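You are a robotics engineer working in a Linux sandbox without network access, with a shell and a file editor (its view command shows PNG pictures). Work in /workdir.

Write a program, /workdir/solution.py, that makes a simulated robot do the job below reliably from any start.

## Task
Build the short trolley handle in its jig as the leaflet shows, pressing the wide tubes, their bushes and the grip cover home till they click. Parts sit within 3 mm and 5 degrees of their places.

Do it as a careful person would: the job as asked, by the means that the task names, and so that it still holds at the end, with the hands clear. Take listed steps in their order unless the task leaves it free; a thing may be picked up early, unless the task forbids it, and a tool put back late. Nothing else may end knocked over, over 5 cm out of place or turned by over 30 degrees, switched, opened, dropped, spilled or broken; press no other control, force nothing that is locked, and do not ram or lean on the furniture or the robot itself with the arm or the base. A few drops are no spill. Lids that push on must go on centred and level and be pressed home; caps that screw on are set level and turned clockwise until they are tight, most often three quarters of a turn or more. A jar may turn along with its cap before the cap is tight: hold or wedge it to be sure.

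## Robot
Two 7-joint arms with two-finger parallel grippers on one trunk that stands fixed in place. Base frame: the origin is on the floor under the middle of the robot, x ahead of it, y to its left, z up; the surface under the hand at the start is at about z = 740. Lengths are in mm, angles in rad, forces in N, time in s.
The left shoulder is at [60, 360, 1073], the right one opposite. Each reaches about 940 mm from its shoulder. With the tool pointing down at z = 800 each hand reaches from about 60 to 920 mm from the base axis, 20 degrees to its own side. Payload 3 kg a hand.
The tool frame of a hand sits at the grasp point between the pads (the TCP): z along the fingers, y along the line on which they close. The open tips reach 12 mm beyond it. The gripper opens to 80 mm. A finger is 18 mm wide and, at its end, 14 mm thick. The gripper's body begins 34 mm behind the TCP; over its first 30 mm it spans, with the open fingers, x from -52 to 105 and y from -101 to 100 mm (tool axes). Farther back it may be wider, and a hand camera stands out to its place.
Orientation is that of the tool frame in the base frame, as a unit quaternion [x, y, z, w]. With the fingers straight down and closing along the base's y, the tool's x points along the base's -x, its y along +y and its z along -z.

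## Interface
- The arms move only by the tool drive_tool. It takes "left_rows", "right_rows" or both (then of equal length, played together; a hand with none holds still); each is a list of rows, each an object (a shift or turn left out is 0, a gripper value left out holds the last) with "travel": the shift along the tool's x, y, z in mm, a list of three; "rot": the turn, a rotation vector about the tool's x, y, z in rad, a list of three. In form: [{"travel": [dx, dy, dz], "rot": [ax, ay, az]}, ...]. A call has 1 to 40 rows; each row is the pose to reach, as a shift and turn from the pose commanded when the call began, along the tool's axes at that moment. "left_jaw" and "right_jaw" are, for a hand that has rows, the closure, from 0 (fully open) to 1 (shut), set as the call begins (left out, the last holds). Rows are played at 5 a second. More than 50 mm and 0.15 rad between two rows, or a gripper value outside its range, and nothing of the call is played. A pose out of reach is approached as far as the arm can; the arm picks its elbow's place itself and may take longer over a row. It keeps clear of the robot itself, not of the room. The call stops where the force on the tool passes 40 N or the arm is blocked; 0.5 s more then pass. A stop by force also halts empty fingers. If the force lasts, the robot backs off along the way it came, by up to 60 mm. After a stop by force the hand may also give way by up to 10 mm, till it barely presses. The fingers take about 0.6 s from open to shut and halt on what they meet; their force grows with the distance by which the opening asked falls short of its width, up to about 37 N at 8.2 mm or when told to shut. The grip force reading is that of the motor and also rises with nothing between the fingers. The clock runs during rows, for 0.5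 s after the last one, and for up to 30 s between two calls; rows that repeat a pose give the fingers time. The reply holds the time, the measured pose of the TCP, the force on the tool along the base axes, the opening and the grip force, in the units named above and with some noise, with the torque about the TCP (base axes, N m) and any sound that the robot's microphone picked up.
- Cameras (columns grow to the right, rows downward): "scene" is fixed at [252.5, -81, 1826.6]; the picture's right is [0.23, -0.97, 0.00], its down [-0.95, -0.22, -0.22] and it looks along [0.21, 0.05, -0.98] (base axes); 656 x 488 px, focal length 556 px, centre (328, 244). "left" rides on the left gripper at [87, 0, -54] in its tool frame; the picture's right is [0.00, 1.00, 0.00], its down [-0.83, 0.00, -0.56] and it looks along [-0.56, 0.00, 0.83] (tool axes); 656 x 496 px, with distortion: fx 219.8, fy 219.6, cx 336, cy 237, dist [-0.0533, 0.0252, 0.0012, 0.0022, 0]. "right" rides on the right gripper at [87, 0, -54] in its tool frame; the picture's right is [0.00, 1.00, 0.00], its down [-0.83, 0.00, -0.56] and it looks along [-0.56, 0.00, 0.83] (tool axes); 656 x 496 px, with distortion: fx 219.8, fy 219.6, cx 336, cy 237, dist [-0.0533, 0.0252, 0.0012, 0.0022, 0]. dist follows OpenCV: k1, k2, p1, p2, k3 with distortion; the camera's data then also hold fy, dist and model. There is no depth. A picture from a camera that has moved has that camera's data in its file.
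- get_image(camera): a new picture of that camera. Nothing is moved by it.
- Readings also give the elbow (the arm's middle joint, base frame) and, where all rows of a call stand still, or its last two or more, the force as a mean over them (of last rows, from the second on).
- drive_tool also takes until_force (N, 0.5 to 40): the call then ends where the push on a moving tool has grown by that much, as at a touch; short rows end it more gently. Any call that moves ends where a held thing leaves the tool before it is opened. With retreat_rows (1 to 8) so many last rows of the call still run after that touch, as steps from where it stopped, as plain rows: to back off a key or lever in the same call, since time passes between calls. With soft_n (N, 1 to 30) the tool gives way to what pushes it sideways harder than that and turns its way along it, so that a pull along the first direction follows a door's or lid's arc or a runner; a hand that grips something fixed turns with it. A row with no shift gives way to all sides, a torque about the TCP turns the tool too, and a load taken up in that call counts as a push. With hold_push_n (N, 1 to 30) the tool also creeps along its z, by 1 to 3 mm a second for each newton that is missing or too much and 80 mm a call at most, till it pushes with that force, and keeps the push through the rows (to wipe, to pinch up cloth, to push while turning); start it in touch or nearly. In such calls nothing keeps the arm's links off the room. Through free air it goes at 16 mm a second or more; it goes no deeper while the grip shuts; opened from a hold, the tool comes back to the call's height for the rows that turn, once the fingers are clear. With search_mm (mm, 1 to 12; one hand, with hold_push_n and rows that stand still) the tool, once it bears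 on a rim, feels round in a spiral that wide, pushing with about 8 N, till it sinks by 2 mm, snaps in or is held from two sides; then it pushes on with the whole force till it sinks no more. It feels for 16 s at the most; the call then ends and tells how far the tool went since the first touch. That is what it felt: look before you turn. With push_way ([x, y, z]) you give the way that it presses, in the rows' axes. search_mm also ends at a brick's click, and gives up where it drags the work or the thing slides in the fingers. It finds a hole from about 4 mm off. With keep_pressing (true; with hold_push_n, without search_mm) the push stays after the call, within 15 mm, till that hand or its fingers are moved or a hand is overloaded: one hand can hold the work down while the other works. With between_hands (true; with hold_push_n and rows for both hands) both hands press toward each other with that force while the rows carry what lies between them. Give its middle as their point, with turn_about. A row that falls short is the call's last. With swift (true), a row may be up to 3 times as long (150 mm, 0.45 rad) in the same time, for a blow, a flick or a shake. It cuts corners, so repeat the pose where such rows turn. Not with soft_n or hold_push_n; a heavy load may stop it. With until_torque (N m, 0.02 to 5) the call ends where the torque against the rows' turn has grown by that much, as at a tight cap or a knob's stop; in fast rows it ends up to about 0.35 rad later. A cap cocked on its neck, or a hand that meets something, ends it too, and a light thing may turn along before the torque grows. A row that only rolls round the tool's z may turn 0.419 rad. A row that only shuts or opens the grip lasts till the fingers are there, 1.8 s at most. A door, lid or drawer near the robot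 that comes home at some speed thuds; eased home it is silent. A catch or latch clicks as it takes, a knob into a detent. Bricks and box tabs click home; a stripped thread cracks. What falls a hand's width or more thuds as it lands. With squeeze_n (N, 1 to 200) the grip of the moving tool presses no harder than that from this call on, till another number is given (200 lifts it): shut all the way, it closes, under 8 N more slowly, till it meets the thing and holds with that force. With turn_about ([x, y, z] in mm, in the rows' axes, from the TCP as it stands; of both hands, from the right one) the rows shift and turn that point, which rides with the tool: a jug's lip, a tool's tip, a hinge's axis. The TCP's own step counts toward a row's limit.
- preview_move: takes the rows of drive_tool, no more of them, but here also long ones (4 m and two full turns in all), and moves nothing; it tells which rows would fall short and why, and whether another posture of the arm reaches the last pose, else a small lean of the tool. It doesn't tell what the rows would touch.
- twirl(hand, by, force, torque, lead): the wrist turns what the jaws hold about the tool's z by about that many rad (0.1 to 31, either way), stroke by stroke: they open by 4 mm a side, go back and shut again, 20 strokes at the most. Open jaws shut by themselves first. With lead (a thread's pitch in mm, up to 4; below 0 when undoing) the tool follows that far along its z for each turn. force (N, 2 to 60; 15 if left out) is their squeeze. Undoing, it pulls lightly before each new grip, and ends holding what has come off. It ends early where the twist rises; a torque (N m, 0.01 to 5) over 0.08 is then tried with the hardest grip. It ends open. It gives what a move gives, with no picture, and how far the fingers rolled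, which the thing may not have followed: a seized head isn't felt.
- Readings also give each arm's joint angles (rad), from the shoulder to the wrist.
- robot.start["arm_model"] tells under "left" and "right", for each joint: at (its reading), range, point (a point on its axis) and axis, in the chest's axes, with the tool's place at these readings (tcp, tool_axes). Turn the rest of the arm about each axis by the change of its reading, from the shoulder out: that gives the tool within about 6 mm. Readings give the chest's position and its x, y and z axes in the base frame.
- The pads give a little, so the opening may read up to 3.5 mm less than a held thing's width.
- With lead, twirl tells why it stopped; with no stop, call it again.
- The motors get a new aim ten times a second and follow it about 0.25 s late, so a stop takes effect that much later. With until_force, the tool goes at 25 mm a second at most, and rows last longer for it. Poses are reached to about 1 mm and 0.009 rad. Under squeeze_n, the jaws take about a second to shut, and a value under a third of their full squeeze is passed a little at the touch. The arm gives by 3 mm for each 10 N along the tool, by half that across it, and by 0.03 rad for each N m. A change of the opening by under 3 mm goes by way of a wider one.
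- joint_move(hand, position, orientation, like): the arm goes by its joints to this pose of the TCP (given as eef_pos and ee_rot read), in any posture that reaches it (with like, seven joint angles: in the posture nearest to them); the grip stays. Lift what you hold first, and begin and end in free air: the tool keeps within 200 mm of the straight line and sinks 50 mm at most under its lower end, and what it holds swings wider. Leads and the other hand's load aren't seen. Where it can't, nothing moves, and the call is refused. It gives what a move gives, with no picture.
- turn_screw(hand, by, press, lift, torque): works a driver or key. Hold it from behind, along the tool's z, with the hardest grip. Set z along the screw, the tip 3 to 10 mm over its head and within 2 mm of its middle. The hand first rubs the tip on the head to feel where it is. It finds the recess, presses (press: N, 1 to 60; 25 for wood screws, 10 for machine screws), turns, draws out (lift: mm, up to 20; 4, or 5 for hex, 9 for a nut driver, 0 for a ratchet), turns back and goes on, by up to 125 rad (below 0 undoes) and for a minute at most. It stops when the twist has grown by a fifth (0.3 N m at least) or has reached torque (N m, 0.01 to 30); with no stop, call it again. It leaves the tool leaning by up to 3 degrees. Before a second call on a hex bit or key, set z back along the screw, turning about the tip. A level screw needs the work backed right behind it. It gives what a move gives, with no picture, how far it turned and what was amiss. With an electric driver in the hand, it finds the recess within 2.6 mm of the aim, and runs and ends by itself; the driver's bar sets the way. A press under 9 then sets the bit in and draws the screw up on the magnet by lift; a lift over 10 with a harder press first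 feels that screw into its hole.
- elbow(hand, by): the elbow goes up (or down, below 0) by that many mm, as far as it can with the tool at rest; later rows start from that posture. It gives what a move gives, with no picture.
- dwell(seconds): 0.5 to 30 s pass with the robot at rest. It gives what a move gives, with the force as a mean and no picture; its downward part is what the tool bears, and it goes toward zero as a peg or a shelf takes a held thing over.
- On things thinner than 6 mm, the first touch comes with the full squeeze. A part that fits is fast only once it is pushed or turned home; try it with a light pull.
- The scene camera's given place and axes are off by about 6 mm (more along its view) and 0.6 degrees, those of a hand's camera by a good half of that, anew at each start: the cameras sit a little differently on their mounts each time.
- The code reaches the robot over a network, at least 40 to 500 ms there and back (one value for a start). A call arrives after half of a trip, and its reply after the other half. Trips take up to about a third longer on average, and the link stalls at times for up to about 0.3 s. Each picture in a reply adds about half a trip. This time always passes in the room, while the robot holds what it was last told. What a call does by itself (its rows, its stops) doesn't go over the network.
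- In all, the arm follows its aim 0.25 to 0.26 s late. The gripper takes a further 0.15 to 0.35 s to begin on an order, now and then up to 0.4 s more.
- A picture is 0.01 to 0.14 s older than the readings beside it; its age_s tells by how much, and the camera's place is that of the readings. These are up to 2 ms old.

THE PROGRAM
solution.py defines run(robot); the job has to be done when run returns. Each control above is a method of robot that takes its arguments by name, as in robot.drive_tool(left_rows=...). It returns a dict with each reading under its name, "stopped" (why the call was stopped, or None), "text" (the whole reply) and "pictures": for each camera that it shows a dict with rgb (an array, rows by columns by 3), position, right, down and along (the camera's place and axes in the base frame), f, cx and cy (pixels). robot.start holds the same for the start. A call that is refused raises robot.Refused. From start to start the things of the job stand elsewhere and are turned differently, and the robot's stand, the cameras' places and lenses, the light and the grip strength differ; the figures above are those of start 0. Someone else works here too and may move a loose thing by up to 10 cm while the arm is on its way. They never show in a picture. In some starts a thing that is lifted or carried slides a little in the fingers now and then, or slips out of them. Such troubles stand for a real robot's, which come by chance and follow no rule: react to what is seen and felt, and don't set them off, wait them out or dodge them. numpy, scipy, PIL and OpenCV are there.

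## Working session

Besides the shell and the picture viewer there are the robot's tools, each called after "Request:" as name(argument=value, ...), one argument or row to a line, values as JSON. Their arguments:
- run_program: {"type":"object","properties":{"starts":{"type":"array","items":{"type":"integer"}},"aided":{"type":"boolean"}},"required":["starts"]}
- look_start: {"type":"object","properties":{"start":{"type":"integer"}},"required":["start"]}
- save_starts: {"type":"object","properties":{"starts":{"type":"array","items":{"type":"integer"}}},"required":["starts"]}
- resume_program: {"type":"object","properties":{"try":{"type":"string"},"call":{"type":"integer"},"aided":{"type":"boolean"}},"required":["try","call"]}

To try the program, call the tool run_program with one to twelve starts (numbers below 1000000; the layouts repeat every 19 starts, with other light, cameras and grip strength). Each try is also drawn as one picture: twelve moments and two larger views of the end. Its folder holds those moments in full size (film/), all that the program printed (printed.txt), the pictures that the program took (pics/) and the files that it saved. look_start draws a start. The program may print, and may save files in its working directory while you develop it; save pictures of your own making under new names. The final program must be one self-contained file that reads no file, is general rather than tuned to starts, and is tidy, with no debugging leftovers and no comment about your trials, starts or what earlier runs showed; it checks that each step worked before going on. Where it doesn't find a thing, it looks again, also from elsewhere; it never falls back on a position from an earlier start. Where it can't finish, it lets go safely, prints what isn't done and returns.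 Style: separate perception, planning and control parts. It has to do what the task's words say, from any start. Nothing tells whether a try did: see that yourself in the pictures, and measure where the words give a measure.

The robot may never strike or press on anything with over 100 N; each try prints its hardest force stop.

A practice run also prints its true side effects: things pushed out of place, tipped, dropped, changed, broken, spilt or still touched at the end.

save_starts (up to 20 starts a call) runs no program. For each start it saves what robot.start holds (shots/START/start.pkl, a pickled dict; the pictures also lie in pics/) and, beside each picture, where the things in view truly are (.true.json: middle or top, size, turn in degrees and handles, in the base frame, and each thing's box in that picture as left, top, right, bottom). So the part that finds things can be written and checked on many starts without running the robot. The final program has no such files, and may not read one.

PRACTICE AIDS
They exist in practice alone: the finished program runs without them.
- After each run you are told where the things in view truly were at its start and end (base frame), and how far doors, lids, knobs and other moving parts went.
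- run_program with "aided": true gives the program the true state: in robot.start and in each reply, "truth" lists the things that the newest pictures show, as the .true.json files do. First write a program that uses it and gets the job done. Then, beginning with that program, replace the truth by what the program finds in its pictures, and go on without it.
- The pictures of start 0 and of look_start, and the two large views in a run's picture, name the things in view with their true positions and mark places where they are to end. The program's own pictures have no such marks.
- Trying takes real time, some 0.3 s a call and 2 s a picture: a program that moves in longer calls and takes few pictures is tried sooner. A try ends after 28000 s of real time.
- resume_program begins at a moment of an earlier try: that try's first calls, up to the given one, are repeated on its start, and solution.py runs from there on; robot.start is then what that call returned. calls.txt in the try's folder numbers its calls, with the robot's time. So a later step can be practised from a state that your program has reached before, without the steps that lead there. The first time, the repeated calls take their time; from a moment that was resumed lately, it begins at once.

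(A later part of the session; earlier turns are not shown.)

```bash
cd /workdir; cat src/70_task.py
```

```text
# ======================================================================
# Control: the job
# ======================================================================

PROBES = [0.6 * k ** 0.5 * np.array([np.cos(2.4 * k), np.sin(2.4 * k)]) for k in range(18)]


class Builder:
    """Builds the handle, one checked move after the other."""

    def __init__(self, robot):
        self.world = World()
        self.hands = left, right = [Hand(robot, side) for side in ("left", "right")]
        left.other, right.other = right, left
        self.wander = 60 * X        # by how much a renewed scan is shifted

    # ---- moving about and looking ----

    def terrain(self):
        return Terrain(self.world, floor=self.world.floor)

    def park(self, hand):
        """Takes the hand out of the way, and the arm back into its usual posture."""
        if length(hand.tool[:3, 3] - hand.home[:3, 3]) > 60:
            with suppress(OutOfReach):
                hand.travel(route(hand, self.terrain(), hand.home))
        if hand.twisted or length(hand.tool[:3, 3] - hand.home[:3, 3]) > 60:
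            with suppress(OutOfReach):
                hand.move(at_height(hand.aim, hand.home[2, 3]))
            hand.swing(hand.home)

    def go(self, hand, goal):
        """Takes the hand to the goal, or as near above it as is clear."""
        self.park(hand.other)
        try:
            hand.travel(route(hand, self.terrain(), goal))
        except OutOfReach:
            hand.failures.append(goal)
            self.park(hand)
            raise

    def nearer_hand(self, place):
        return min(self.hands,
                   key=lambda hand: length(hand.arm.shoulder - place) + 0.2 * length(hand.tool[:3, 3] - place))

    def look(self, hand):
        view = hand.look()
        self.world.audit(view, hand.held() + hand.other.held())
        return view

    def look_round(self, hand, target, distance, count, taken=()):
        views = []
        if hand.twisted:
            self.park(hand)
        for tool in outlooks(hand, self.terrain(), target, distance, count, taken):
            with suppress(OutOfReach):
                self.go(hand, tool)
                views.append(self.look(hand))
        return views

    def scan(self, hand, shift_by=(0, 0, 0)):
        """Views of this hand's side of the table."""
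        middle = self.world.jig.centre + shift_by
        return [view for ahead, aside, count in ((0, 0, 4), (200, 80, 2), (70, 330, 3))
                for view in self.look_round(hand, middle + [ahead, aside * hand.arm.outward, 0], 350, count)]

    def survey(self):
        """Finds the jig, calibrates the cameras on it, and takes stock of the table."""
        world, views = self.world, []
        for aside, hand in itertools.product((100, 350), self.hands):
            if not world.jig:
                self.go(hand, aimed((600, aside * hand.arm.outward, 1030), -20 * DEG * hand.arm.outward, -10 * DEG))
                views.append(hand.look())
                world.find_jig(views)
        if not world.jig:
            raise Trouble("the jig is not to be seen")
        log('jig', world.jig)  # DEV
        for _ in range(2):
            supposed = world.jig.centre
            views += [view for hand in self.hands for view in self.scan(hand)]
            world.find_jig(views)
            if length(world.jig.centre - supposed) < 100:
                break
        for reaches in ((24, 16, 10, 6), (12, 9, 5, 2.5, 1.5)):
            calibrate(self.hands, views, [world.jig], [], reaches)
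        log('cal', world.jig, *[untwist(inverse(h.given_mount) @ h.mount) * [1, 1, 1, 57.3, 57.3, 57.3] for h in self.hands])  # DEV
        world.take_stock(views)
        views += [view for hand in self.hands[::-1] for view in self.look_round(hand, world.jig.centre, 160, 4)]
        marks = [thing for thing in world.things() if thing.level and not thing.shape.round]
        calibrate(self.hands, views, marks, world.things(), reaches=(4, 2.5, 1.5, 1.5))
        log('cal', world.jig, *[untwist(inverse(h.given_mount) @ h.mount) * [1, 1, 1, 57.3, 57.3, 57.3] for h in self.hands])  # DEV
        world.frame = world.jig.pose
        log('MOUNTS', [h.mount.round(6).tolist() for h in self.hands])  # DEV
        if world.incomplete:
            self.hunt(world.finder(views, *WORK_AREA))

    def hunt(self, finder):
        """Takes a near look at whatever, in the finder's views, may be a missing part."""
        world = self.world
        for shape, _ in itertools.product(PARTS, range(3)):
            if world.missing(shape):
                guess = world.suspect(finder, shape)
                if guess.merit > 0.2:
                    world.review(guess, self.look_round(self.nearer_hand(guess.centre), guess.centre, 170, 4))

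    def search(self, step):
        """Looks for the missing parts: round the places from which they went, and for the step's own everywhere."""
        world, seat = self.world, self.world.seated(step).centre
        for hand in self.hands:
            world.clues, hand.drops = world.clues + hand.drops, []
        while world.clues:
            place = np.array([*world.clues[-1][:2], TABLE])
            world.clues = [clue for clue in world.clues if length((clue - place)[:2]) > 30]
            if world.incomplete:
                views = self.look_round(self.nearer_hand(place), place, 280, 4)
                world.recheck(views, place)
                self.hunt(world.finder(views, place, (220, 220)))
            if world.lacks(step) and not step.clicks and length((place - seat)[:2]) < 60:
                self.inspect(self.nearer_hand(seat), step, [])
        if world.lacks(step) and not world.parts(step.shape):
            self.wander = carry(turn(Z * 2.4), self.wander)
            self.hunt(world.finder([view for hand in self.hands for view in self.scan(hand, self.wander)], *WORK_AREA))
        if world.lacks(step) and not world.parts(step.shape):
            world.give_benefit(step.shape)
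        world.doubts = []

    def inspect(self, hand, step, views):
        """Looks for the step's part in its seat, and notes what is there. True if it is home."""
        world, part = self.world, self.world.seated(step)
        world.built.append(part)
        try:
            for count in (2, 5):
                views += self.look_round(hand, part.centre, 170, count - len(views), [view.tool for view in views])
                if (rise := world.rise_of(part, views)) == 0:
                    break
        finally:
            world.built.pop()
        if rise == 0:
            world.built.append(part)
            world.measure_handle(views)
        elif rise and rise < step.entry - 3:
            world.loose.append(Thing(part.shape, shift(z=rise) @ part.pose, False))
        return rise == 0

    # ---- handling parts ----

    def approach(self, plan):
        """Takes the fingers to the part, with ever nearer looks at it."""
        hand, part, expected = plan.hand, plan.thing, plan.thing.pose
        views = self.look_round(hand, part.centre, 190, 2 - part.level, [shift(z=40) @ part.pose @ plan.grasp])
        if views and not self.world.update(part, views):
            raise Trouble("the part is not where it was")
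        hand.release(plan.opening)
        near = at_height(part.pose @ plan.grasp, part.skin(20)[:, 2].max() + 24)
        self.go(hand, near)
        if hand.move(near, 10, until_force=6):
            raise Trouble("the hand met something on its way down")
        if not self.world.update(part, [*views, self.look(hand)]):
            raise Trouble("the part is not where it was")
        goal = part.pose @ plan.grasp
        if length((goal - expected @ plan.grasp)[:3, 3]) > 4 or angle_between(part.pose, expected) > 6 * DEG:
            raise Trouble("the part lies otherwise than it seemed")
        hand.failures.append(goal)
        hand.move(at_height(goal, near[2, 3] - 6))
        if hand.move(goal, 4, until_force=5):
            raise Trouble("the fingers met something")
        hand.settle(goal, (1.5, 0.5, 1))

    def shove(self, plan):
        hand, stroke = plan.hand, (plan.goal - plan.thing.pose)[:3, 3]
        self.approach(plan)
        self.world.lose(plan.thing, plan.thing.centre + stroke)
        if hand.move(shift(*stroke) @ hand.aim, 4, until_force=6):
            hand.move(shift(*-3 * stroke / length(stroke)) @ hand.aim)

    def pick(self, plan):
        hand, part = plan.hand, plan.thing
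        self.approach(plan)
        self.world.loose.remove(part)
        self.world.hints += [part, Thing(part.shape, plan.goal, False)]
        if not hand.grip(part, plan):
            self.let_go(hand, plan.opening, part.centre)
            raise Trouble("the fingers did not get the part")
        hand.look(); log('GRIP', part.shape.name, hand.side, hand.grasp.round(5).tolist())  # DEV
        hand.failures.pop()

    def lift(self, plan):
        hand = plan.hand
        for (tool,), force in zip(ways_out(self.world, plan.thing, hand.aim[None]), (15, 5)):
            if hand.move(tool, 6, until_force=force):
                hand.failures.append(plan.thing.pose @ plan.grasp)
                self.let_go(hand, plan.opening, plan.thing.centre)
                raise Trouble("the part is caught")

    def let_go(self, hand, opening, place):
        self.world.hints += hand.held()
        hand.release(opening)
        self.world.clues.append(place)

    def bring(self, plan):
        """Carries the part to above its goal and looks how it sits in the fingers."""
        hand = plan.hand
        self.go(hand, plan.goal @ hand.grasp)
        if not hand.rough:
            hand.grasp = measure_grasp(hand, [self.look(hand)])
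        slide = length((hand.grasp - plan.grasp)[:3, 3])
        if slide > 3 or angle_between(hand.grasp, plan.grasp) > 4 * DEG:
            hand.rough |= bool(plan.step and plan.step.clicks and slide > LONGEST_SLIDE / 2)
            raise Trouble("the part has slid in the fingers")

    def set_down(self, plan):
        hand = plan.hand
        goal, doubt = plan.goal @ hand.grasp, 12 if hand.rough else 5
        if not hand.move(shift(z=doubt) @ goal, 5, until_force=3):
            hand.move(shift(z=-doubt) @ goal, 1.5, until_force=3)
        if hand.tool[2, 3] > goal[2, 3] + doubt:
            hand.failures.append(goal)
            raise Trouble("the place on the table is not free")
        self.let_go(hand, hand.width + SLACKS[-1], hand.held()[0].centre)

    def hand_over(self, plan):
        """One hand holds the part out, and the other takes it."""
        giver, taker, relay = plan.hand, plan.relay.hand, plan.relay
        for hand in self.hands:
            self.park(hand)
        taker.release(relay.opening)
        giver.failures.append(plan.goal @ giver.grasp)
        try:
            giver.swing(plan.goal @ giver.grasp)
            views = [giver.look()]
            giver.grasp = measure_grasp(giver, views)
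            taker.swing(plan.goal @ relay.grasp @ shift(z=-STAND_OFF))
            taker.move(giver.held()[0].pose @ relay.grasp @ shift(z=-50), 10, until_force=4)
            giver.grasp = measure_grasp(giver, [*views, taker.look()])
            part = giver.held()[0]
            if taker.move(part.pose @ relay.grasp @ shift(z=-35), 5, until_force=4) or taker.move(
                    part.pose @ relay.grasp, 3, until_force=4):
                raise Trouble("the hands met")
            taker.settle(part.pose @ relay.grasp, (1, 0.4, 1))
            if not taker.grip(part, relay):
                taker.release(relay.opening)
                raise Trouble("the other hand did not get the part")
            giver.release(giver.width + SLACKS[-1])
            giver.failures.pop()
        finally:
            for hand in sorted(self.hands, key=lambda hand: bool(hand.load)):
                if length(giver.tool[:3, 3] - taker.tool[:3, 3]) < 200:
                    with suppress(OutOfReach):
                        hand.move(hand.aim @ shift(z=-STAND_OFF), 10)
                hand.swing(hand.home)

    def insert(self, plan):
        """Feels the part into its seat, presses it home and lets go. False if a click that was due did not come."""
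        hand, step, seated = plan.hand, plan.step, self.world.seated(plan.step)
        end, clicks = carry(plan.goal, step.shape.centre)[2] - seated.centre[2], hand.clicks
        home, rim = shift(z=-end) @ plan.goal @ hand.grasp, step.entry

        def height():
            return hand.held()[0].centre[2] - seated.centre[2]

        def down():
            return height() < end + np.clip(step.entry / 3, 2.5, 4) + 2 * (hand.clicks > clicks)

        def lower(force):
            levels = [height()]
            while levels[-1] > end - 1.5:
                levels.append(levels[-1] - (4 if end + 8 < levels[-1] < step.entry - 4 else 1.5))
            hand.follow([shift(z=level - height()) @ hand.aim for level in levels], until_force=force, soft_n=2)

        hand.balks += 1
        if height() > rim and hand.move(shift(z=rim + 7) @ home, 5, until_force=4):
            if height() > rim + LONGEST_SLIDE:
                raise Trouble("the part met something above its seat")
            rim = height()
        for offset in PROBES:
            if height() > rim and not hand.move(shift(*offset, rim + 4) @ home, 3, until_force=4):
                hand.settle(shift(*offset, rim + 4) @ home, 0.8)
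            lower(3)
            rim = max(rim, height())
            for force in (6, 10):
                if not down() and height() < rim - 1:
                    lower(force)
            log('probe', offset[:2], 'height', height() - end, 'at', (hand.tool - home)[:2, 3], 'clicks', hand.clicks - clicks)  # DEV
            if down() or height() < min(LONGEST_SLIDE, step.entry - LONGEST_SLIDE):
                break
            hand.move(shift(z=rim + 4 - height()) @ hand.aim, 6)
        else:
            hand.failures.append(plan.goal @ hand.grasp)
            raise Trouble("the part does not go in")
        for force in (step.press, 2 * step.press) if step.press else ():
            hand.move(shift(z=-0.7 * force) @ hand.aim, 1.2, until_force=force)
            if hand.clicks > clicks or not step.clicks:
                break
        log('pressed', height() - end, 'clicks', hand.clicks - clicks)  # DEV
        hand.release(hand.width + SLACKS[-1])
        return hand.clicks > clicks or not step.clicks

    def confirm(self, plan):
        """Backs away from the part that has been let go, and looks whether it is home."""
        hand, world = plan.hand, self.world
        world.clues.append(world.seated(plan.step).centre)
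        terrain = Terrain(world.supposing(len(world.built) + 1, world.loose))
        hand.move(clear_over(hand, terrain, shift(z=40) @ hand.aim))
        if not self.inspect(hand, plan.step, [self.look(hand)]):
            raise Trouble("the part does not sit in its place")
        world.clues.pop()

    # ---- the steps ----

    def next_plan(self, step):
        world, hands = self.world, self.hands
        for hand in hands:
            for part in hand.held():
                if hand.balks > 2:
                    world.clues.append(part.centre)
                fit = part.shape is step.shape and not hand.rough and hand.balks <= 2
                return fit and plan_part(world, hands, part, hand) or plan_aside(world, hands, part, hand)
        rescues = (plan_rescue(world, hands, part) for part in world.loose if part.shape is not step.shape)
        return next(filter(None, rescues), None) or min(
            (plan_part(world, hands, part) for part in world.candidates(step)), key=cost_of, default=None)

    def advance(self, step):
        """Makes one move toward the end of the step."""
        world, done = self.world, len(self.world.built)
        if not any(hand.load for hand in self.hands):
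            self.search(step)
        if len(world.built) > done:
            return
        snapshot(self)  # DEV
        plan = self.next_plan(step)
        if not plan:
            for part in world.parts(step.shape):
                world.lose(part, part.centre)
            raise Trouble("the part is not to be found, or not to be got at")
        log('PLAN', plan.hand.side, plan.thing, 'cost', plan.cost, 'w', plan.width, plan.opening, plan.thing.pose @ plan.grasp, '->', 'seat' if plan.step else 'relay' if plan.relay else 'rough' if plan.rough else 'shove' if plan.shove else 'aside', plan.goal @ plan.grasp, plan.relay and plan.goal @ plan.relay.grasp)  # DEV
        if plan.shove:
            return self.shove(plan)
        in_seat = plan.step and world.in_seat(plan.thing, step, step.entry - 3)
        if not plan.hand.load:
            self.pick(plan)
            if not in_seat:
                self.lift(plan)
        if plan.relay:
            return self.hand_over(plan)
        if not in_seat:
            self.bring(plan)
        if not plan.step:
            return self.set_down(plan)
        if self.insert(plan) or in_seat:
            return self.confirm(plan)
        world.loose.append(world.seated(step))
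        raise Trouble("no click was heard")

    def build(self):
        self.survey()
        for done, step in enumerate(STEPS):
            for _ in range(ATTEMPTS):
                try:
                    self.advance(step)
                except Trouble as trouble:
                    print(f"{step.shape.name}: {trouble}")
                if len(self.world.built) > done:
                    break
            else:
                raise Trouble(f"the {step.shape.name} could not be fitted")

    def withdraw(self):
        """Puts down what is still held, and takes the hands away."""
        for hand, _ in itertools.product(self.hands, range(3)):
            with suppress(Trouble):
                for part in hand.held():
                    if plan := plan_aside(self.world, self.hands, part, hand):
                        self.bring(plan)
                        self.set_down(plan)
                self.park(hand)


def run(robot):
    builder = Builder(robot)
    for stage in (builder.build, builder.withdraw):
        try:
            stage()
        except Exception as error:
            print(f"Giving up: {error}")
            log(__import__('traceback').format_exc())  # DEV
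    left = [step.shape.name for step in STEPS[len(builder.world.built):]]
    print("Not fitted: " + ", ".join(left) if left else "The handle is built.")
```

```bash
cd /workdir; cat dev/t17.py; cat dev/x2.py; cat dev/build.sh; nproc; cat dev/t23.py | head -60
```

```text
"""survey replay on recorded runs"""
exec(open('/workdir/dev/lib.py').read())
cv2.setNumThreads(1)
for d in sys.argv[1:]:
    t0=time.time(); H,views,W=first_cal(d); tt=true_things(views)
    W.take_stock(views)
    def e(t): return min([length(t.centre-o['centre']) for o in tt if o['name']==t.shape.name]+[999])
    print(d[5:],'%.0fs'%(time.time()-t0),[t.shape.name[:3] for t in W.fixtures[1:]],' '.join(f"{t.shape.name}:{e(t):.1f}/{t.merit*100:.0f}"+('' if t.upright else '^') for t in W.things() if t.shape not in (LEAFLET_ROOM,JIG) and (t.merit<.5 or e(t)>3 or not t.upright)),'MISSING',[q.name for q in PARTS if W.missing(q)],len(W.clutter),flush=True)

# ---- practice: one part of each kind is first laid gently on another side, to exercise the righting moves ----
CALL_LIMIT = 2200
_next = Builder.next_plan; _todo = {}
def next_plan(self, step):
    W = self.world; rng = DEBUG.setdefault('rng', np.random.default_rng(int(abs(self.hands[0].mount[0, 3]) * 1e5)))
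    if not any(h.load for h in self.hands) and W.parts(step.shape) and _todo.setdefault(step.shape, 1 + (rng.random() < 0.6)):
        _todo[step.shape] -= 1; part = min(W.parts(step.shape), key=lambda p: p.uprightness); sh = part.shape
        same = lambda T, up: max((T @ S)[2, :3] @ up for S in sh.symmetries) > 0.9 or sh.round and abs(abs(T[2, 2]) - abs(up[2])) < 0.2
        for k in rng.permutation(len(sh.rests)):
            if not same(sh.rests[k], Z) and not same(sh.rests[k], part.pose[2, :3]) and (plan := Planner(W, self.hands, part).to_table(sh.rests[k])):
                log('PRINT LAY', sh.rests[k][2, :3].round(1)); return plan
    return _next(self, step)
Builder.next_plan = next_plan
#!/bin/bash
cd /workdir
if [ "$1" = final ]; then cat src/*.py | grep -v '# DEV$' > solution.py
else cat src/*.py dev/fmt.py dev/rec.py $@ > solution.py; fi
python -m py_compile solution.py && wc -l solution.py
2
"""real drops: does the first guess find the part; best false merits of all shapes"""
exec(open('/workdir/dev/lib.py').read()); exec(open('/workdir/dev/syn.py').read()); cv2.setNumThreads(1)
for i in map(int,sys.argv[2:]):
    hands,W,part,views,place,near=drop_case(i); t=time.time(); F=W.finder(views,place,(220,220))
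    g=W.suspect(F,part.shape); s=f'{i} {part.shape.name} e {length(g.centre-part.centre):.1f} m {g.merit:.2f} near {tried(part,near,W.things(),(2.5,2,1.5)).merit:.2f} {time.time()-t:.0f}s'
    if sys.argv[1] in 'fn':
        W.loose.append(part)
        if sys.argv[1]=='n': F=W.finder(near,part.centre,(150,150))
        for sh in (WIDE_TUBE,NARROW_TUBE,BUSH,BEZEL,SPRING,ROD):
            g=W.suspect(F,sh); s+=f' | {sh.name.split()[-1][:3]} {g.merit:.2f}'+(f' {g.centre.round().astype(int)}' if g.merit>.4 else '')
    print(s,flush=True)
```

```bash
cd /workdir; cat src/60_control.py
```

```text
# ======================================================================
# Control: one hand
# ======================================================================

class Trouble(Exception):
    """A step did not go as planned."""


class OutOfReach(Trouble):
    """The arm could not get to a pose."""


class Hand:
    """Drives one arm in the base frame and keeps its readings."""

    def __init__(self, robot, side):
        self.robot, self.side, self.arm = robot, side, Arm(robot.start, side)
        self.other = None
        self.load, self.grasp, self.width = None, None, 0.0     # the held shape, the tool's pose in its frame
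        self.rough = False                                      # whether the grasp is known only roughly
        self.overhang = 0                                       # the way in which its weight turns it about y
        self.drops = []                                         # places at which a load has left the fingers
        self.failures = []                                      # tool poses that led to trouble
        self.balks = 0                                          # how often the load has failed to go into its seat
        self.clicks = 0
        self.read(robot.start)
        self.aim = self.tool                                    # the pose last commanded, as far as known
        self.mount = inverse(self.tool) @ camera_pose(robot.start["pictures"][side])
        self.given_mount = self.mount  # DEV
        self.home = aimed((680, 600 * self.arm.outward, 1130), 0)

    def read(self, reply):
        own = {key[len(self.side) + 1:]: value for key, value in reply.items() if key.startswith(self.side)}
        self.tool = pose(Rotation.from_quat(own["ee_rot"]).as_matrix(), own["eef_pos"])
        self.force = np.array(own.get("mean force", own["ft_force"]))
        self.opening, self.joints = own["grip_width"], np.array(own["joint angles"])
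        if self.load and self.opening < 0.4 * self.width:
            self.drops.append(self.held()[0].centre)
            self.load = None

    def held(self):
        """The part in the fingers, if any, as a list."""
        return [Thing(self.load, self.tool @ inverse(self.grasp), False)] if self.load else []

    def drive(self, poses, opening=None, **guards):
        """Plays the poses as one call. True if a touch ended it."""
        steps = [untwist(inverse(self.aim) @ T) for T in poses]
        options = {f"{self.side}_rows": [{"travel": s[:3].tolist(), "rot": s[3:].tolist()} for s in steps], **guards}
        if opening is not None:
            options[f"{self.side}_jaw"] = float(np.clip(1 - opening / FULL_OPENING, 0, 1))
        try:
            reply = self.robot.drive_tool(**options)
        except self.robot.Refused as refusal:
            raise Trouble(str(refusal)) from None
        stop, lost = self.take_reply(reply)
        short = any("out of reach" in key for key in reply) and length(self.tool[:3, 3] - poses[-1][:3, 3]) > 4
        self.aim = poses[-1]
        if stop or short or "soft_n" in options:
            same = angle_between(self.aim, self.tool) < 0.7 * DEG
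            self.aim = pose((self.aim if same else self.tool)[:3, :3], self.tool[:3, 3])
        elif length(self.force) < 3.5:
            self.trust_reading(min(AIM_FILTER + length(steps[-1][:3]) / 300, 0.85))
        trace(self, poses, options, reply)  # DEV
        if lost:
            raise Trouble("the part slipped out of the fingers")
        if "left the tool" in stop:
            nearest = np.argmin([length(untwist(inverse(self.aim) @ T) * np.repeat([1, 100], 3)) for T in poses])
            return self.follow([*self.arm.line(self.aim, poses[nearest], 20), *poses[nearest:]], **guards)
        if stop and not ("until_force" in guards and "force" in stop):
            raise Trouble(stop)
        if short and not stop:
            raise OutOfReach("a pose was out of reach")
        return bool(stop)

    def take_reply(self, reply):
        """Takes both hands' readings. Gives why the call was stopped, and whether a part was lost in it."""
        loads = self.load, self.other.load
        self.read(reply)
        self.other.read(reply)
        self.clicks += any(sound in str(reply.get("heard")) for sound in ("snap", "click"))
        return reply["stopped"] or "", loads != (self.load, self.other.load)

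    def swing(self, goal):
        """Goes by the joints, through free air, to the goal in the arm's usual posture."""
        try:
            reply = self.robot.joint_move(hand=self.side, position=goal[:3, 3].tolist(),
                                          orientation=Rotation.from_matrix(goal[:3, :3]).as_quat().tolist(),
                                          like=self.arm.postures([goal])[0][0].tolist())
        except self.robot.Refused as refusal:
            raise OutOfReach(str(refusal)) from None
        stop, lost = self.take_reply(reply)
        self.aim = self.tool if stop else goal
        trace(self, [goal], {'swing': 1}, reply)  # DEV
        if stop or lost:
            raise Trouble(stop or "the part slipped out of the fingers")

    @property
    def twisted(self):
        """Whether the arm has strayed far from its usual posture."""
        return np.abs(self.joints - self.arm.postures([self.tool])[0][0]).max() > 0.9

    def trust_reading(self, share):
        self.aim = self.aim @ twist(np.repeat([share, AIM_FILTER / 2], 3) * untwist(inverse(self.aim) @ self.tool))

    def follow(self, poses, **options):
        """Plays any number of poses. True if a touch ended the move."""
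        poses = list(poses)
        while poses:
            count = next((k for k, T in enumerate(poses[:40]) if angle_between(self.aim, T) > 2.2), 40)
            if self.drive(poses[:count], **options):
                return True
            poses = poses[count:]
        return False

    def move(self, goal, stride=40.0, **options):
        return self.follow([*self.arm.line(self.aim, goal, stride), goal], **options)

    def travel(self, corners, **options):
        """Goes along straight lines through the corners, and comes to rest at each."""
        stride = 30 if self.load else 42
        self.follow([row for start, corner in zip([self.aim, *corners], corners)
                     for row in (*self.arm.line(start, corner, stride), corner)], **options)

    def settle(self, goal, tolerance):
        """Corrects the pose till it is so near the goal, along each of the tool's axes."""
        for _ in range(4):
            if np.all(np.abs((inverse(goal) @ self.tool)[:3, 3]) < tolerance):
                break
            self.drive([goal, goal])

    def grip(self, part, plan):
        """Shuts the fingers, which stand at about the plan's grasp. True if they hold something of its width."""
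        miss = untwist(inverse(part.pose @ plan.grasp) @ self.tool) * [1, 0, 1, 0, 1, 0]
        self.drive([self.aim], opening=0)
        if self.opening > 3 if plan.rough else abs(self.opening - plan.width + 0.8) < 2.2:
            self.load, self.grasp, self.width = part.shape, plan.grasp @ twist(miss), self.opening + 0.5
            self.rough, self.balks = plan.rough, 0
            lever = np.cross(carry(part.pose, part.shape.balance) - self.tool[:3, 3], -Z) @ self.tool[:3, 1]
            self.overhang = np.sign(lever) * (abs(lever) > 15)
        return self.load is not None

    def release(self, opening):
        self.load = None
        self.drive([self.aim], opening=opening)

    def look(self):
        return View(self.robot.get_image(camera=self.side)["pictures"][self.side], self)
```

```bash
cd /workdir; bash dev/build.sh dev/x2.py; ls runs | grep 028; (timeout 550 python dev/t17.py runs/028* > /tmp/t17.txt 2>&1 &); timeout 550 python dev/t23.py f 0 1 2 3 4 5 6 7 8 > /tmp/t23.txt 2>&1; cat /tmp/t17.txt /tmp/t23.txt
```

```text
2465 solution.py
028_start110
028_start111
028_start112
028_start113
028_start114
028_start110 34s ['roo', 'lea', 'tub', 'spr'] leaflet's foot:999.0/0 MISSING [] 4017
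028_start111 31s ['roo', 'lea', 'tub', 'spr'] leaflet's foot:999.0/0 MISSING [] 755
028_start112 34s ['roo', 'lea', 'tub', 'spr'] leaflet's foot:999.0/0 spring stand:999.0/71 MISSING ['wide tube'] 4014
028_start113 33s ['roo', 'lea', 'tub', 'spr'] leaflet's foot:999.0/0 spring stand:999.0/73 MISSING [] 4655
0 push rod e 1.2 m 0.71 near 0.72 2s | tub 0.48 [712 175 754] | tub 0.20 | bus 0.00 | bez 0.00 | spr 0.19 | rod 0.25
1 return spring e 0.6 m 0.60 near 0.64 1s | tub 0.26 | tub 0.11 | bus 0.00 | bez 0.00 | spr 0.12 | rod 0.00
2 push rod e 0.5 m 0.85 near 0.88 0s | tub 0.00 | tub 0.00 | bus 0.00 | bez 0.00 | spr 0.00 | rod 0.00
3 push rod e 0.7 m 0.85 near 0.86 2s | tub 0.30 | tub 0.07 | bus 0.00 | bez 0.00 | spr 0.00 | rod 0.19
4 grip cover e 0.3 m 0.77 near 0.77 1s | tub 0.23 | tub 0.25 | bus 0.00 | bez 0.00 | spr 0.14 | rod 0.16
5 narrow tube e 0.9 m 0.74 near 0.74 4s | tub 0.00 | tub 0.00 | bus 0.00 | bez 0.00 | spr 0.00 | rod 0.00
6 return spring e 2.1 m 0.62 near 0.59 4s | tub 0.24 | tub 0.00 | bus 0.00 | bez 0.00 | spr 0.00 | rod 0.00
7 push rod e 34.6 m 0.29 near 0.87 3s | tub 0.00 | tub 0.15 | bus 0.00 | bez 0.00 | spr 0.00 | rod 0.00
8 top bezel e 0.3 m 0.79 near 0.78 1s | tub 0.35 | tub 0.04 | bus 0.00 | bez 0.00 | spr 0.18 | rod 0.12
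```

Request:
run_program(
  starts=[306,309,310,311,312],
  aided=true,
)

```text
start 306: the program ran to its end; ended at 1620 s after 748 calls; force stops 0; side effects: none; picture: runs/041_start306/film.png
truly, at the start (base frame, mm): foot bracket middle [459.0, 417.0, 757.0], turned -95.0 degrees; top bezel middle [593.0, 519.0, 746.0], turned 92.0 degrees; grip shell middle [599.0, 332.0, 762.0], turned 147.0 degrees; button bar middle [454.0, -204.0, 750.0], turned -82.0 degrees; narrow tube middle [657.0, -32.0, 808.0], turned -118.0 degrees; push rod middle [629.0, -85.0, 800.0], turned -118.0 degrees; return spring middle [497.0, 118.0, 751.0], turned -97.0 degrees; narrow tube middle [710.0, -60.0, 808.0], turned -118.0 degrees; push rod middle [682.0, -113.0, 800.0], turned -118.0 degrees; return spring middle [740.0, -245.0, 751.0], turned 59.0 degrees; grip cover middle [746.0, 523.0, 749.0], turned 51.0 degrees; wide tube middle [486.0, 179.0, 780.0], turned 91.0 degrees; guide bush middle [703.0, 209.0, 751.0], turned -149.0 degrees; wide tube middle [695.0, -242.0, 780.0], turned -143.0 degrees; guide bush middle [481.0, -62.0, 751.0], turned -49.0 degrees; spring stand middle [545.0, -202.0, 748.0], turned -90.0 degrees
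truly, at the end (base frame, mm): foot bracket middle [586.0, 150.0, 767.0], turned 90.0 degrees; top bezel middle [586.0, 151.0, 854.0], turned 90.0 degrees; grip shell middle [586.0, 150.0, 896.0], turned 90.0 degrees; button bar middle [586.0, 150.0, 922.0], turned -90.0 degrees; narrow tube middle [586.0, 221.0, 826.0], turned -90.0 degrees; narrow tube middle [586.0, 81.0, 826.0], turned -90.0 degrees; grip cover middle [586.0, 150.0, 914.0], turned -90.0 degrees; wide tube middle [586.0, 80.0, 806.0], turned 90.0 degrees; guide bush middle [586.0, 220.0, 849.0], turned -91.0 degrees; wide tube middle [586.0, 220.0, 806.0], turned -90.0 degrees; guide bush middle [586.0, 80.0, 849.0], turned -90.0 degrees
748 The handle is built.
749 calls, real 1175 s, robot 927 s, cpu 182 s, 543 MB

start 309: the program ran to its end; ended at 1268 s after 495 calls; force stops 0; side effects: none; picture: runs/041_start309/film.png
truly, at the start (base frame, mm): foot bracket middle [466.0, 191.0, 757.0], turned -99.0 degrees; top bezel middle [558.0, 299.0, 746.0], turned -89.0 degrees; grip shell middle [619.0, 244.0, 762.0], turned -94.0 degrees; button bar middle [564.0, -135.0, 750.0], turned 173.0 degrees; narrow tube middle [647.0, -273.0, 808.0], turned -92.0 degrees; push rod middle [645.0, -332.0, 800.0], turned -92.0 degrees; return spring middle [790.0, -262.0, 751.0], turned 150.0 degrees; narrow tube middle [707.0, -275.0, 808.0], turned -92.0 degrees; push rod middle [705.0, -335.0, 800.0], turned -92.0 degrees; return spring middle [529.0, -263.0, 751.0], turned -56.0 degrees; grip cover middle [804.0, 302.0, 749.0], turned 29.0 degrees; wide tube middle [441.0, -292.0, 780.0], turned 39.0 degrees; guide bush middle [463.0, -217.0, 751.0], turned -109.0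 degrees; wide tube middle [786.0, -356.0, 780.0], turned -6.0 degrees; guide bush middle [611.0, -420.0, 751.0], turned -54.0 degrees; spring stand middle [545.0, -352.0, 748.0], turned -90.0 degrees
truly, at the end (base frame, mm): foot bracket middle [585.0, 0.0, 767.0], turned -90.0 degrees; top bezel middle [558.0, 299.0, 746.0], turned -89.0 degrees; grip shell middle [619.0, 244.0, 762.0], turned -94.0 degrees; button bar middle [726.0, 431.0, 750.0], turned 150.0 degrees; narrow tube middle [647.0, -273.0, 808.0], turned -92.0 degrees; push rod middle [645.0, -332.0, 800.0], turned -92.0 degrees; return spring middle [790.0, -262.0, 751.0], turned 150.0 degrees; narrow tube middle [707.0, -275.0, 808.0], turned -92.0 degrees; push rod middle [705.0, -335.0, 800.0], turned -92.0 degrees; return spring middle [529.0, -263.0, 751.0], turned -56.0 degrees; grip cover middle [804.0, 302.0, 749.0], turned 29.0 degrees; wide tube middle [585.0, -70.0, 806.0], turned 90.0 degrees; guide bush middle [463.0, -217.0, 751.0], turned -109.0 degrees; wide tube middle [965.0, -560.0, 750.0], turned 178.0 degrees; guide bush middle [611.0, -420.0, 751.0], turned -54.0 degrees
494 Giving up: the wide tube could not be fitted
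496 calls, real 968 s, robot 607 s, cpu 288 s, 593 MB

start 310: the program ran to its end; ended at 1575 s after 707 calls; force stops 0; side effects: none; picture: runs/041_start310/film.png
truly, at the start (base frame, mm): foot bracket middle [514.0, 313.0, 757.0], turned 100.0 degrees; top bezel middle [619.0, 428.0, 746.0], turned -92.0 degrees; grip shell middle [781.0, 242.0, 762.0], turned 89.0 degrees; button bar middle [517.0, -177.0, 750.0], turned -72.0 degrees; narrow tube middle [679.0, -111.0, 808.0], turned -96.0 degrees; push rod middle [673.0, -171.0, 800.0], turned -96.0 degrees; return spring middle [497.0, 97.0, 751.0], turned -175.0 degrees; narrow tube middle [739.0, -118.0, 808.0], turned -96.0 degrees; push rod middle [733.0, -177.0, 800.0], turned -96.0 degrees; return spring middle [846.0, 5.0, 751.0], turned 19.0 degrees; grip cover middle [709.0, 335.0, 749.0], turned 100.0 degrees; wide tube middle [822.0, -65.0, 780.0], turned -14.0 degrees; guide bush middle [609.0, -292.0, 751.0], turned 126.0 degrees; wide tube middle [833.0, 165.0, 780.0], turned 176.0 degrees; guide bush middle [749.0, 82.0, 751.0], turned -49.0 degrees; spring stand middle [595.0, -202.0, 748.0], turned -90.0 degrees
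truly, at the end (base frame, mm): foot bracket middle [635.0, 150.0, 767.0], turned 90.0 degrees; top bezel middle [634.0, 150.0, 854.0], turned -90.0 degrees; grip shell middle [635.0, 150.0, 896.0], turned 90.0 degrees; button bar middle [635.0, 151.0, 922.0], turned -90.0 degrees; narrow tube middle [635.0, 80.0, 826.0], turned -90.0 degrees; narrow tube middle [635.0, 220.0, 826.0], turned 90.0 degrees; grip cover middle [635.0, 150.0, 914.0], turned 90.0 degrees; wide tube middle [635.0, 80.0, 806.0], turned 90.0 degrees; guide bush middle [635.0, 80.0, 849.0], turned 90.0 degrees; wide tube middle [635.0, 220.0, 806.0], turned 90.0 degrees; guide bush middle [635.0, 220.0, 849.0], turned -90.0 degrees
707 The handle is built.
708 calls, real 1114 s, robot 859 s, cpu 192 s, 643 MB

start 311: the program ran to its end; ended at 1250 s after 573 calls; force stops 0; side effects: none; picture: runs/041_start311/film.png
truly, at the start (base frame, mm): foot bracket middle [514.0, 402.0, 757.0], turned -87.0 degrees; top bezel middle [590.0, 443.0, 746.0], turned 83.0 degrees; grip shell middle [667.0, 355.0, 762.0], turned -89.0 degrees; button bar middle [516.0, -85.0, 750.0], turned 94.0 degrees; narrow tube middle [713.0, -146.0, 808.0], turned -72.0 degrees; push rod middle [731.0, -203.0, 800.0], turned -72.0 degrees; return spring middle [535.0, -207.0, 751.0], turned 10.0 degrees; narrow tube middle [770.0, -128.0, 808.0], turned -72.0 degrees; push rod middle [788.0, -185.0, 800.0], turned -72.0 degrees; return spring middle [551.0, 26.0, 751.0], turned -168.0 degrees; grip cover middle [857.0, 269.0, 749.0], turned 30.0 degrees; wide tube middle [600.0, -106.0, 780.0], turned -90.0 degrees; guide bush middle [486.0, 66.0, 751.0], turned 47.0 degrees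; wide tube middle [529.0, 126.0, 750.0], turned 83.0 degrees; guide bush middle [610.0, -366.0, 751.0], turned -116.0 degrees; spring stand middle [595.0, -252.0, 748.0], turned -90.0 degrees
truly, at the end (base frame, mm): foot bracket middle [635.0, 100.0, 767.0], turned -90.0 degrees; top bezel middle [635.0, 100.0, 854.0], turned 90.0 degrees; grip shell middle [636.0, 100.0, 896.0], turned -90.0 degrees; button bar middle [636.0, 100.0, 922.0], turned 90.0 degrees; narrow tube middle [636.0, 30.0, 826.0], turned -90.0 degrees; narrow tube middle [635.0, 170.0, 826.0], turned -90.0 degrees; grip cover middle [636.0, 100.0, 914.0], turned -90.0 degrees; wide tube middle [635.0, 30.0, 806.0], turned -90.0 degrees; guide bush middle [635.0, 170.0, 849.0], turned 90.0 degrees; wide tube middle [635.0, 170.0, 806.0], turned -90.0 degrees; guide bush middle [635.0, 30.0, 849.0], turned -90.0 degrees
573 The handle is built.
574 calls, real 914 s, robot 688 s, cpu 168 s, 560 MB

start 312: the program ran to its end; ended at 1444 s after 723 calls; force stops 0; side effects: none; picture: runs/041_start312/film.png
truly, at the start (base frame, mm): foot bracket middle [402.0, 286.0, 757.0], turned -94.0 degrees; top bezel middle [508.0, 341.0, 746.0], turned 92.0 degrees; grip shell middle [566.0, 315.0, 762.0], turned -89.0 degrees; button bar middle [589.0, -459.0, 750.0], turned -6.0 degrees; narrow tube middle [586.0, -219.0, 808.0], turned -82.0 degrees; push rod middle [595.0, -278.0, 800.0], turned -82.0 degrees; return spring middle [663.0, 42.0, 751.0], turned -80.0 degrees; narrow tube middle [646.0, -210.0, 808.0], turned -82.0 degrees; push rod middle [654.0, -270.0, 800.0], turned -82.0 degrees; return spring middle [614.0, -49.0, 751.0], turned 13.0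 degrees; grip cover middle [665.0, 254.0, 749.0], turned 97.0 degrees; wide tube middle [559.0, -371.0, 780.0], turned -122.0 degrees; guide bush middle [449.0, -160.0, 751.0], turned 165.0 degrees; wide tube middle [655.0, -358.0, 780.0], turned -176.0 degrees; guide bush middle [420.0, 50.0, 751.0], turned -154.0 degrees; leaflet middle [832.0, 173.0, 873.0], turned -88.0 degrees
truly, at the end (base frame, mm): foot bracket middle [535.0, 50.0, 767.0], turned -90.0 degrees; top bezel middle [535.0, 50.0, 854.0], turned 90.0 degrees; grip shell middle [536.0, 50.0, 896.0], turned -90.0 degrees; button bar middle [536.0, 49.0, 922.0], turned 90.0 degrees; narrow tube middle [536.0, -20.0, 826.0], turned -90.0 degrees; narrow tube middle [535.0, 120.0, 826.0], turned -90.0 degrees; grip cover middle [536.0, 50.0, 914.0], turned 90.0 degrees; wide tube middle [535.0, 120.0, 806.0], turned -90.0 degrees; guide bush middle [535.0, 120.0, 849.0], turned -90.0 degrees; wide tube middle [535.0, -20.0, 806.0], turned 90.0 degrees; guide bush middle [535.0, -20.0, 849.0], turned -90.0 degrees
723 The handle is built.
724 calls, real 1111 s, robot 828 s, cpu 226 s, 673 MB
```

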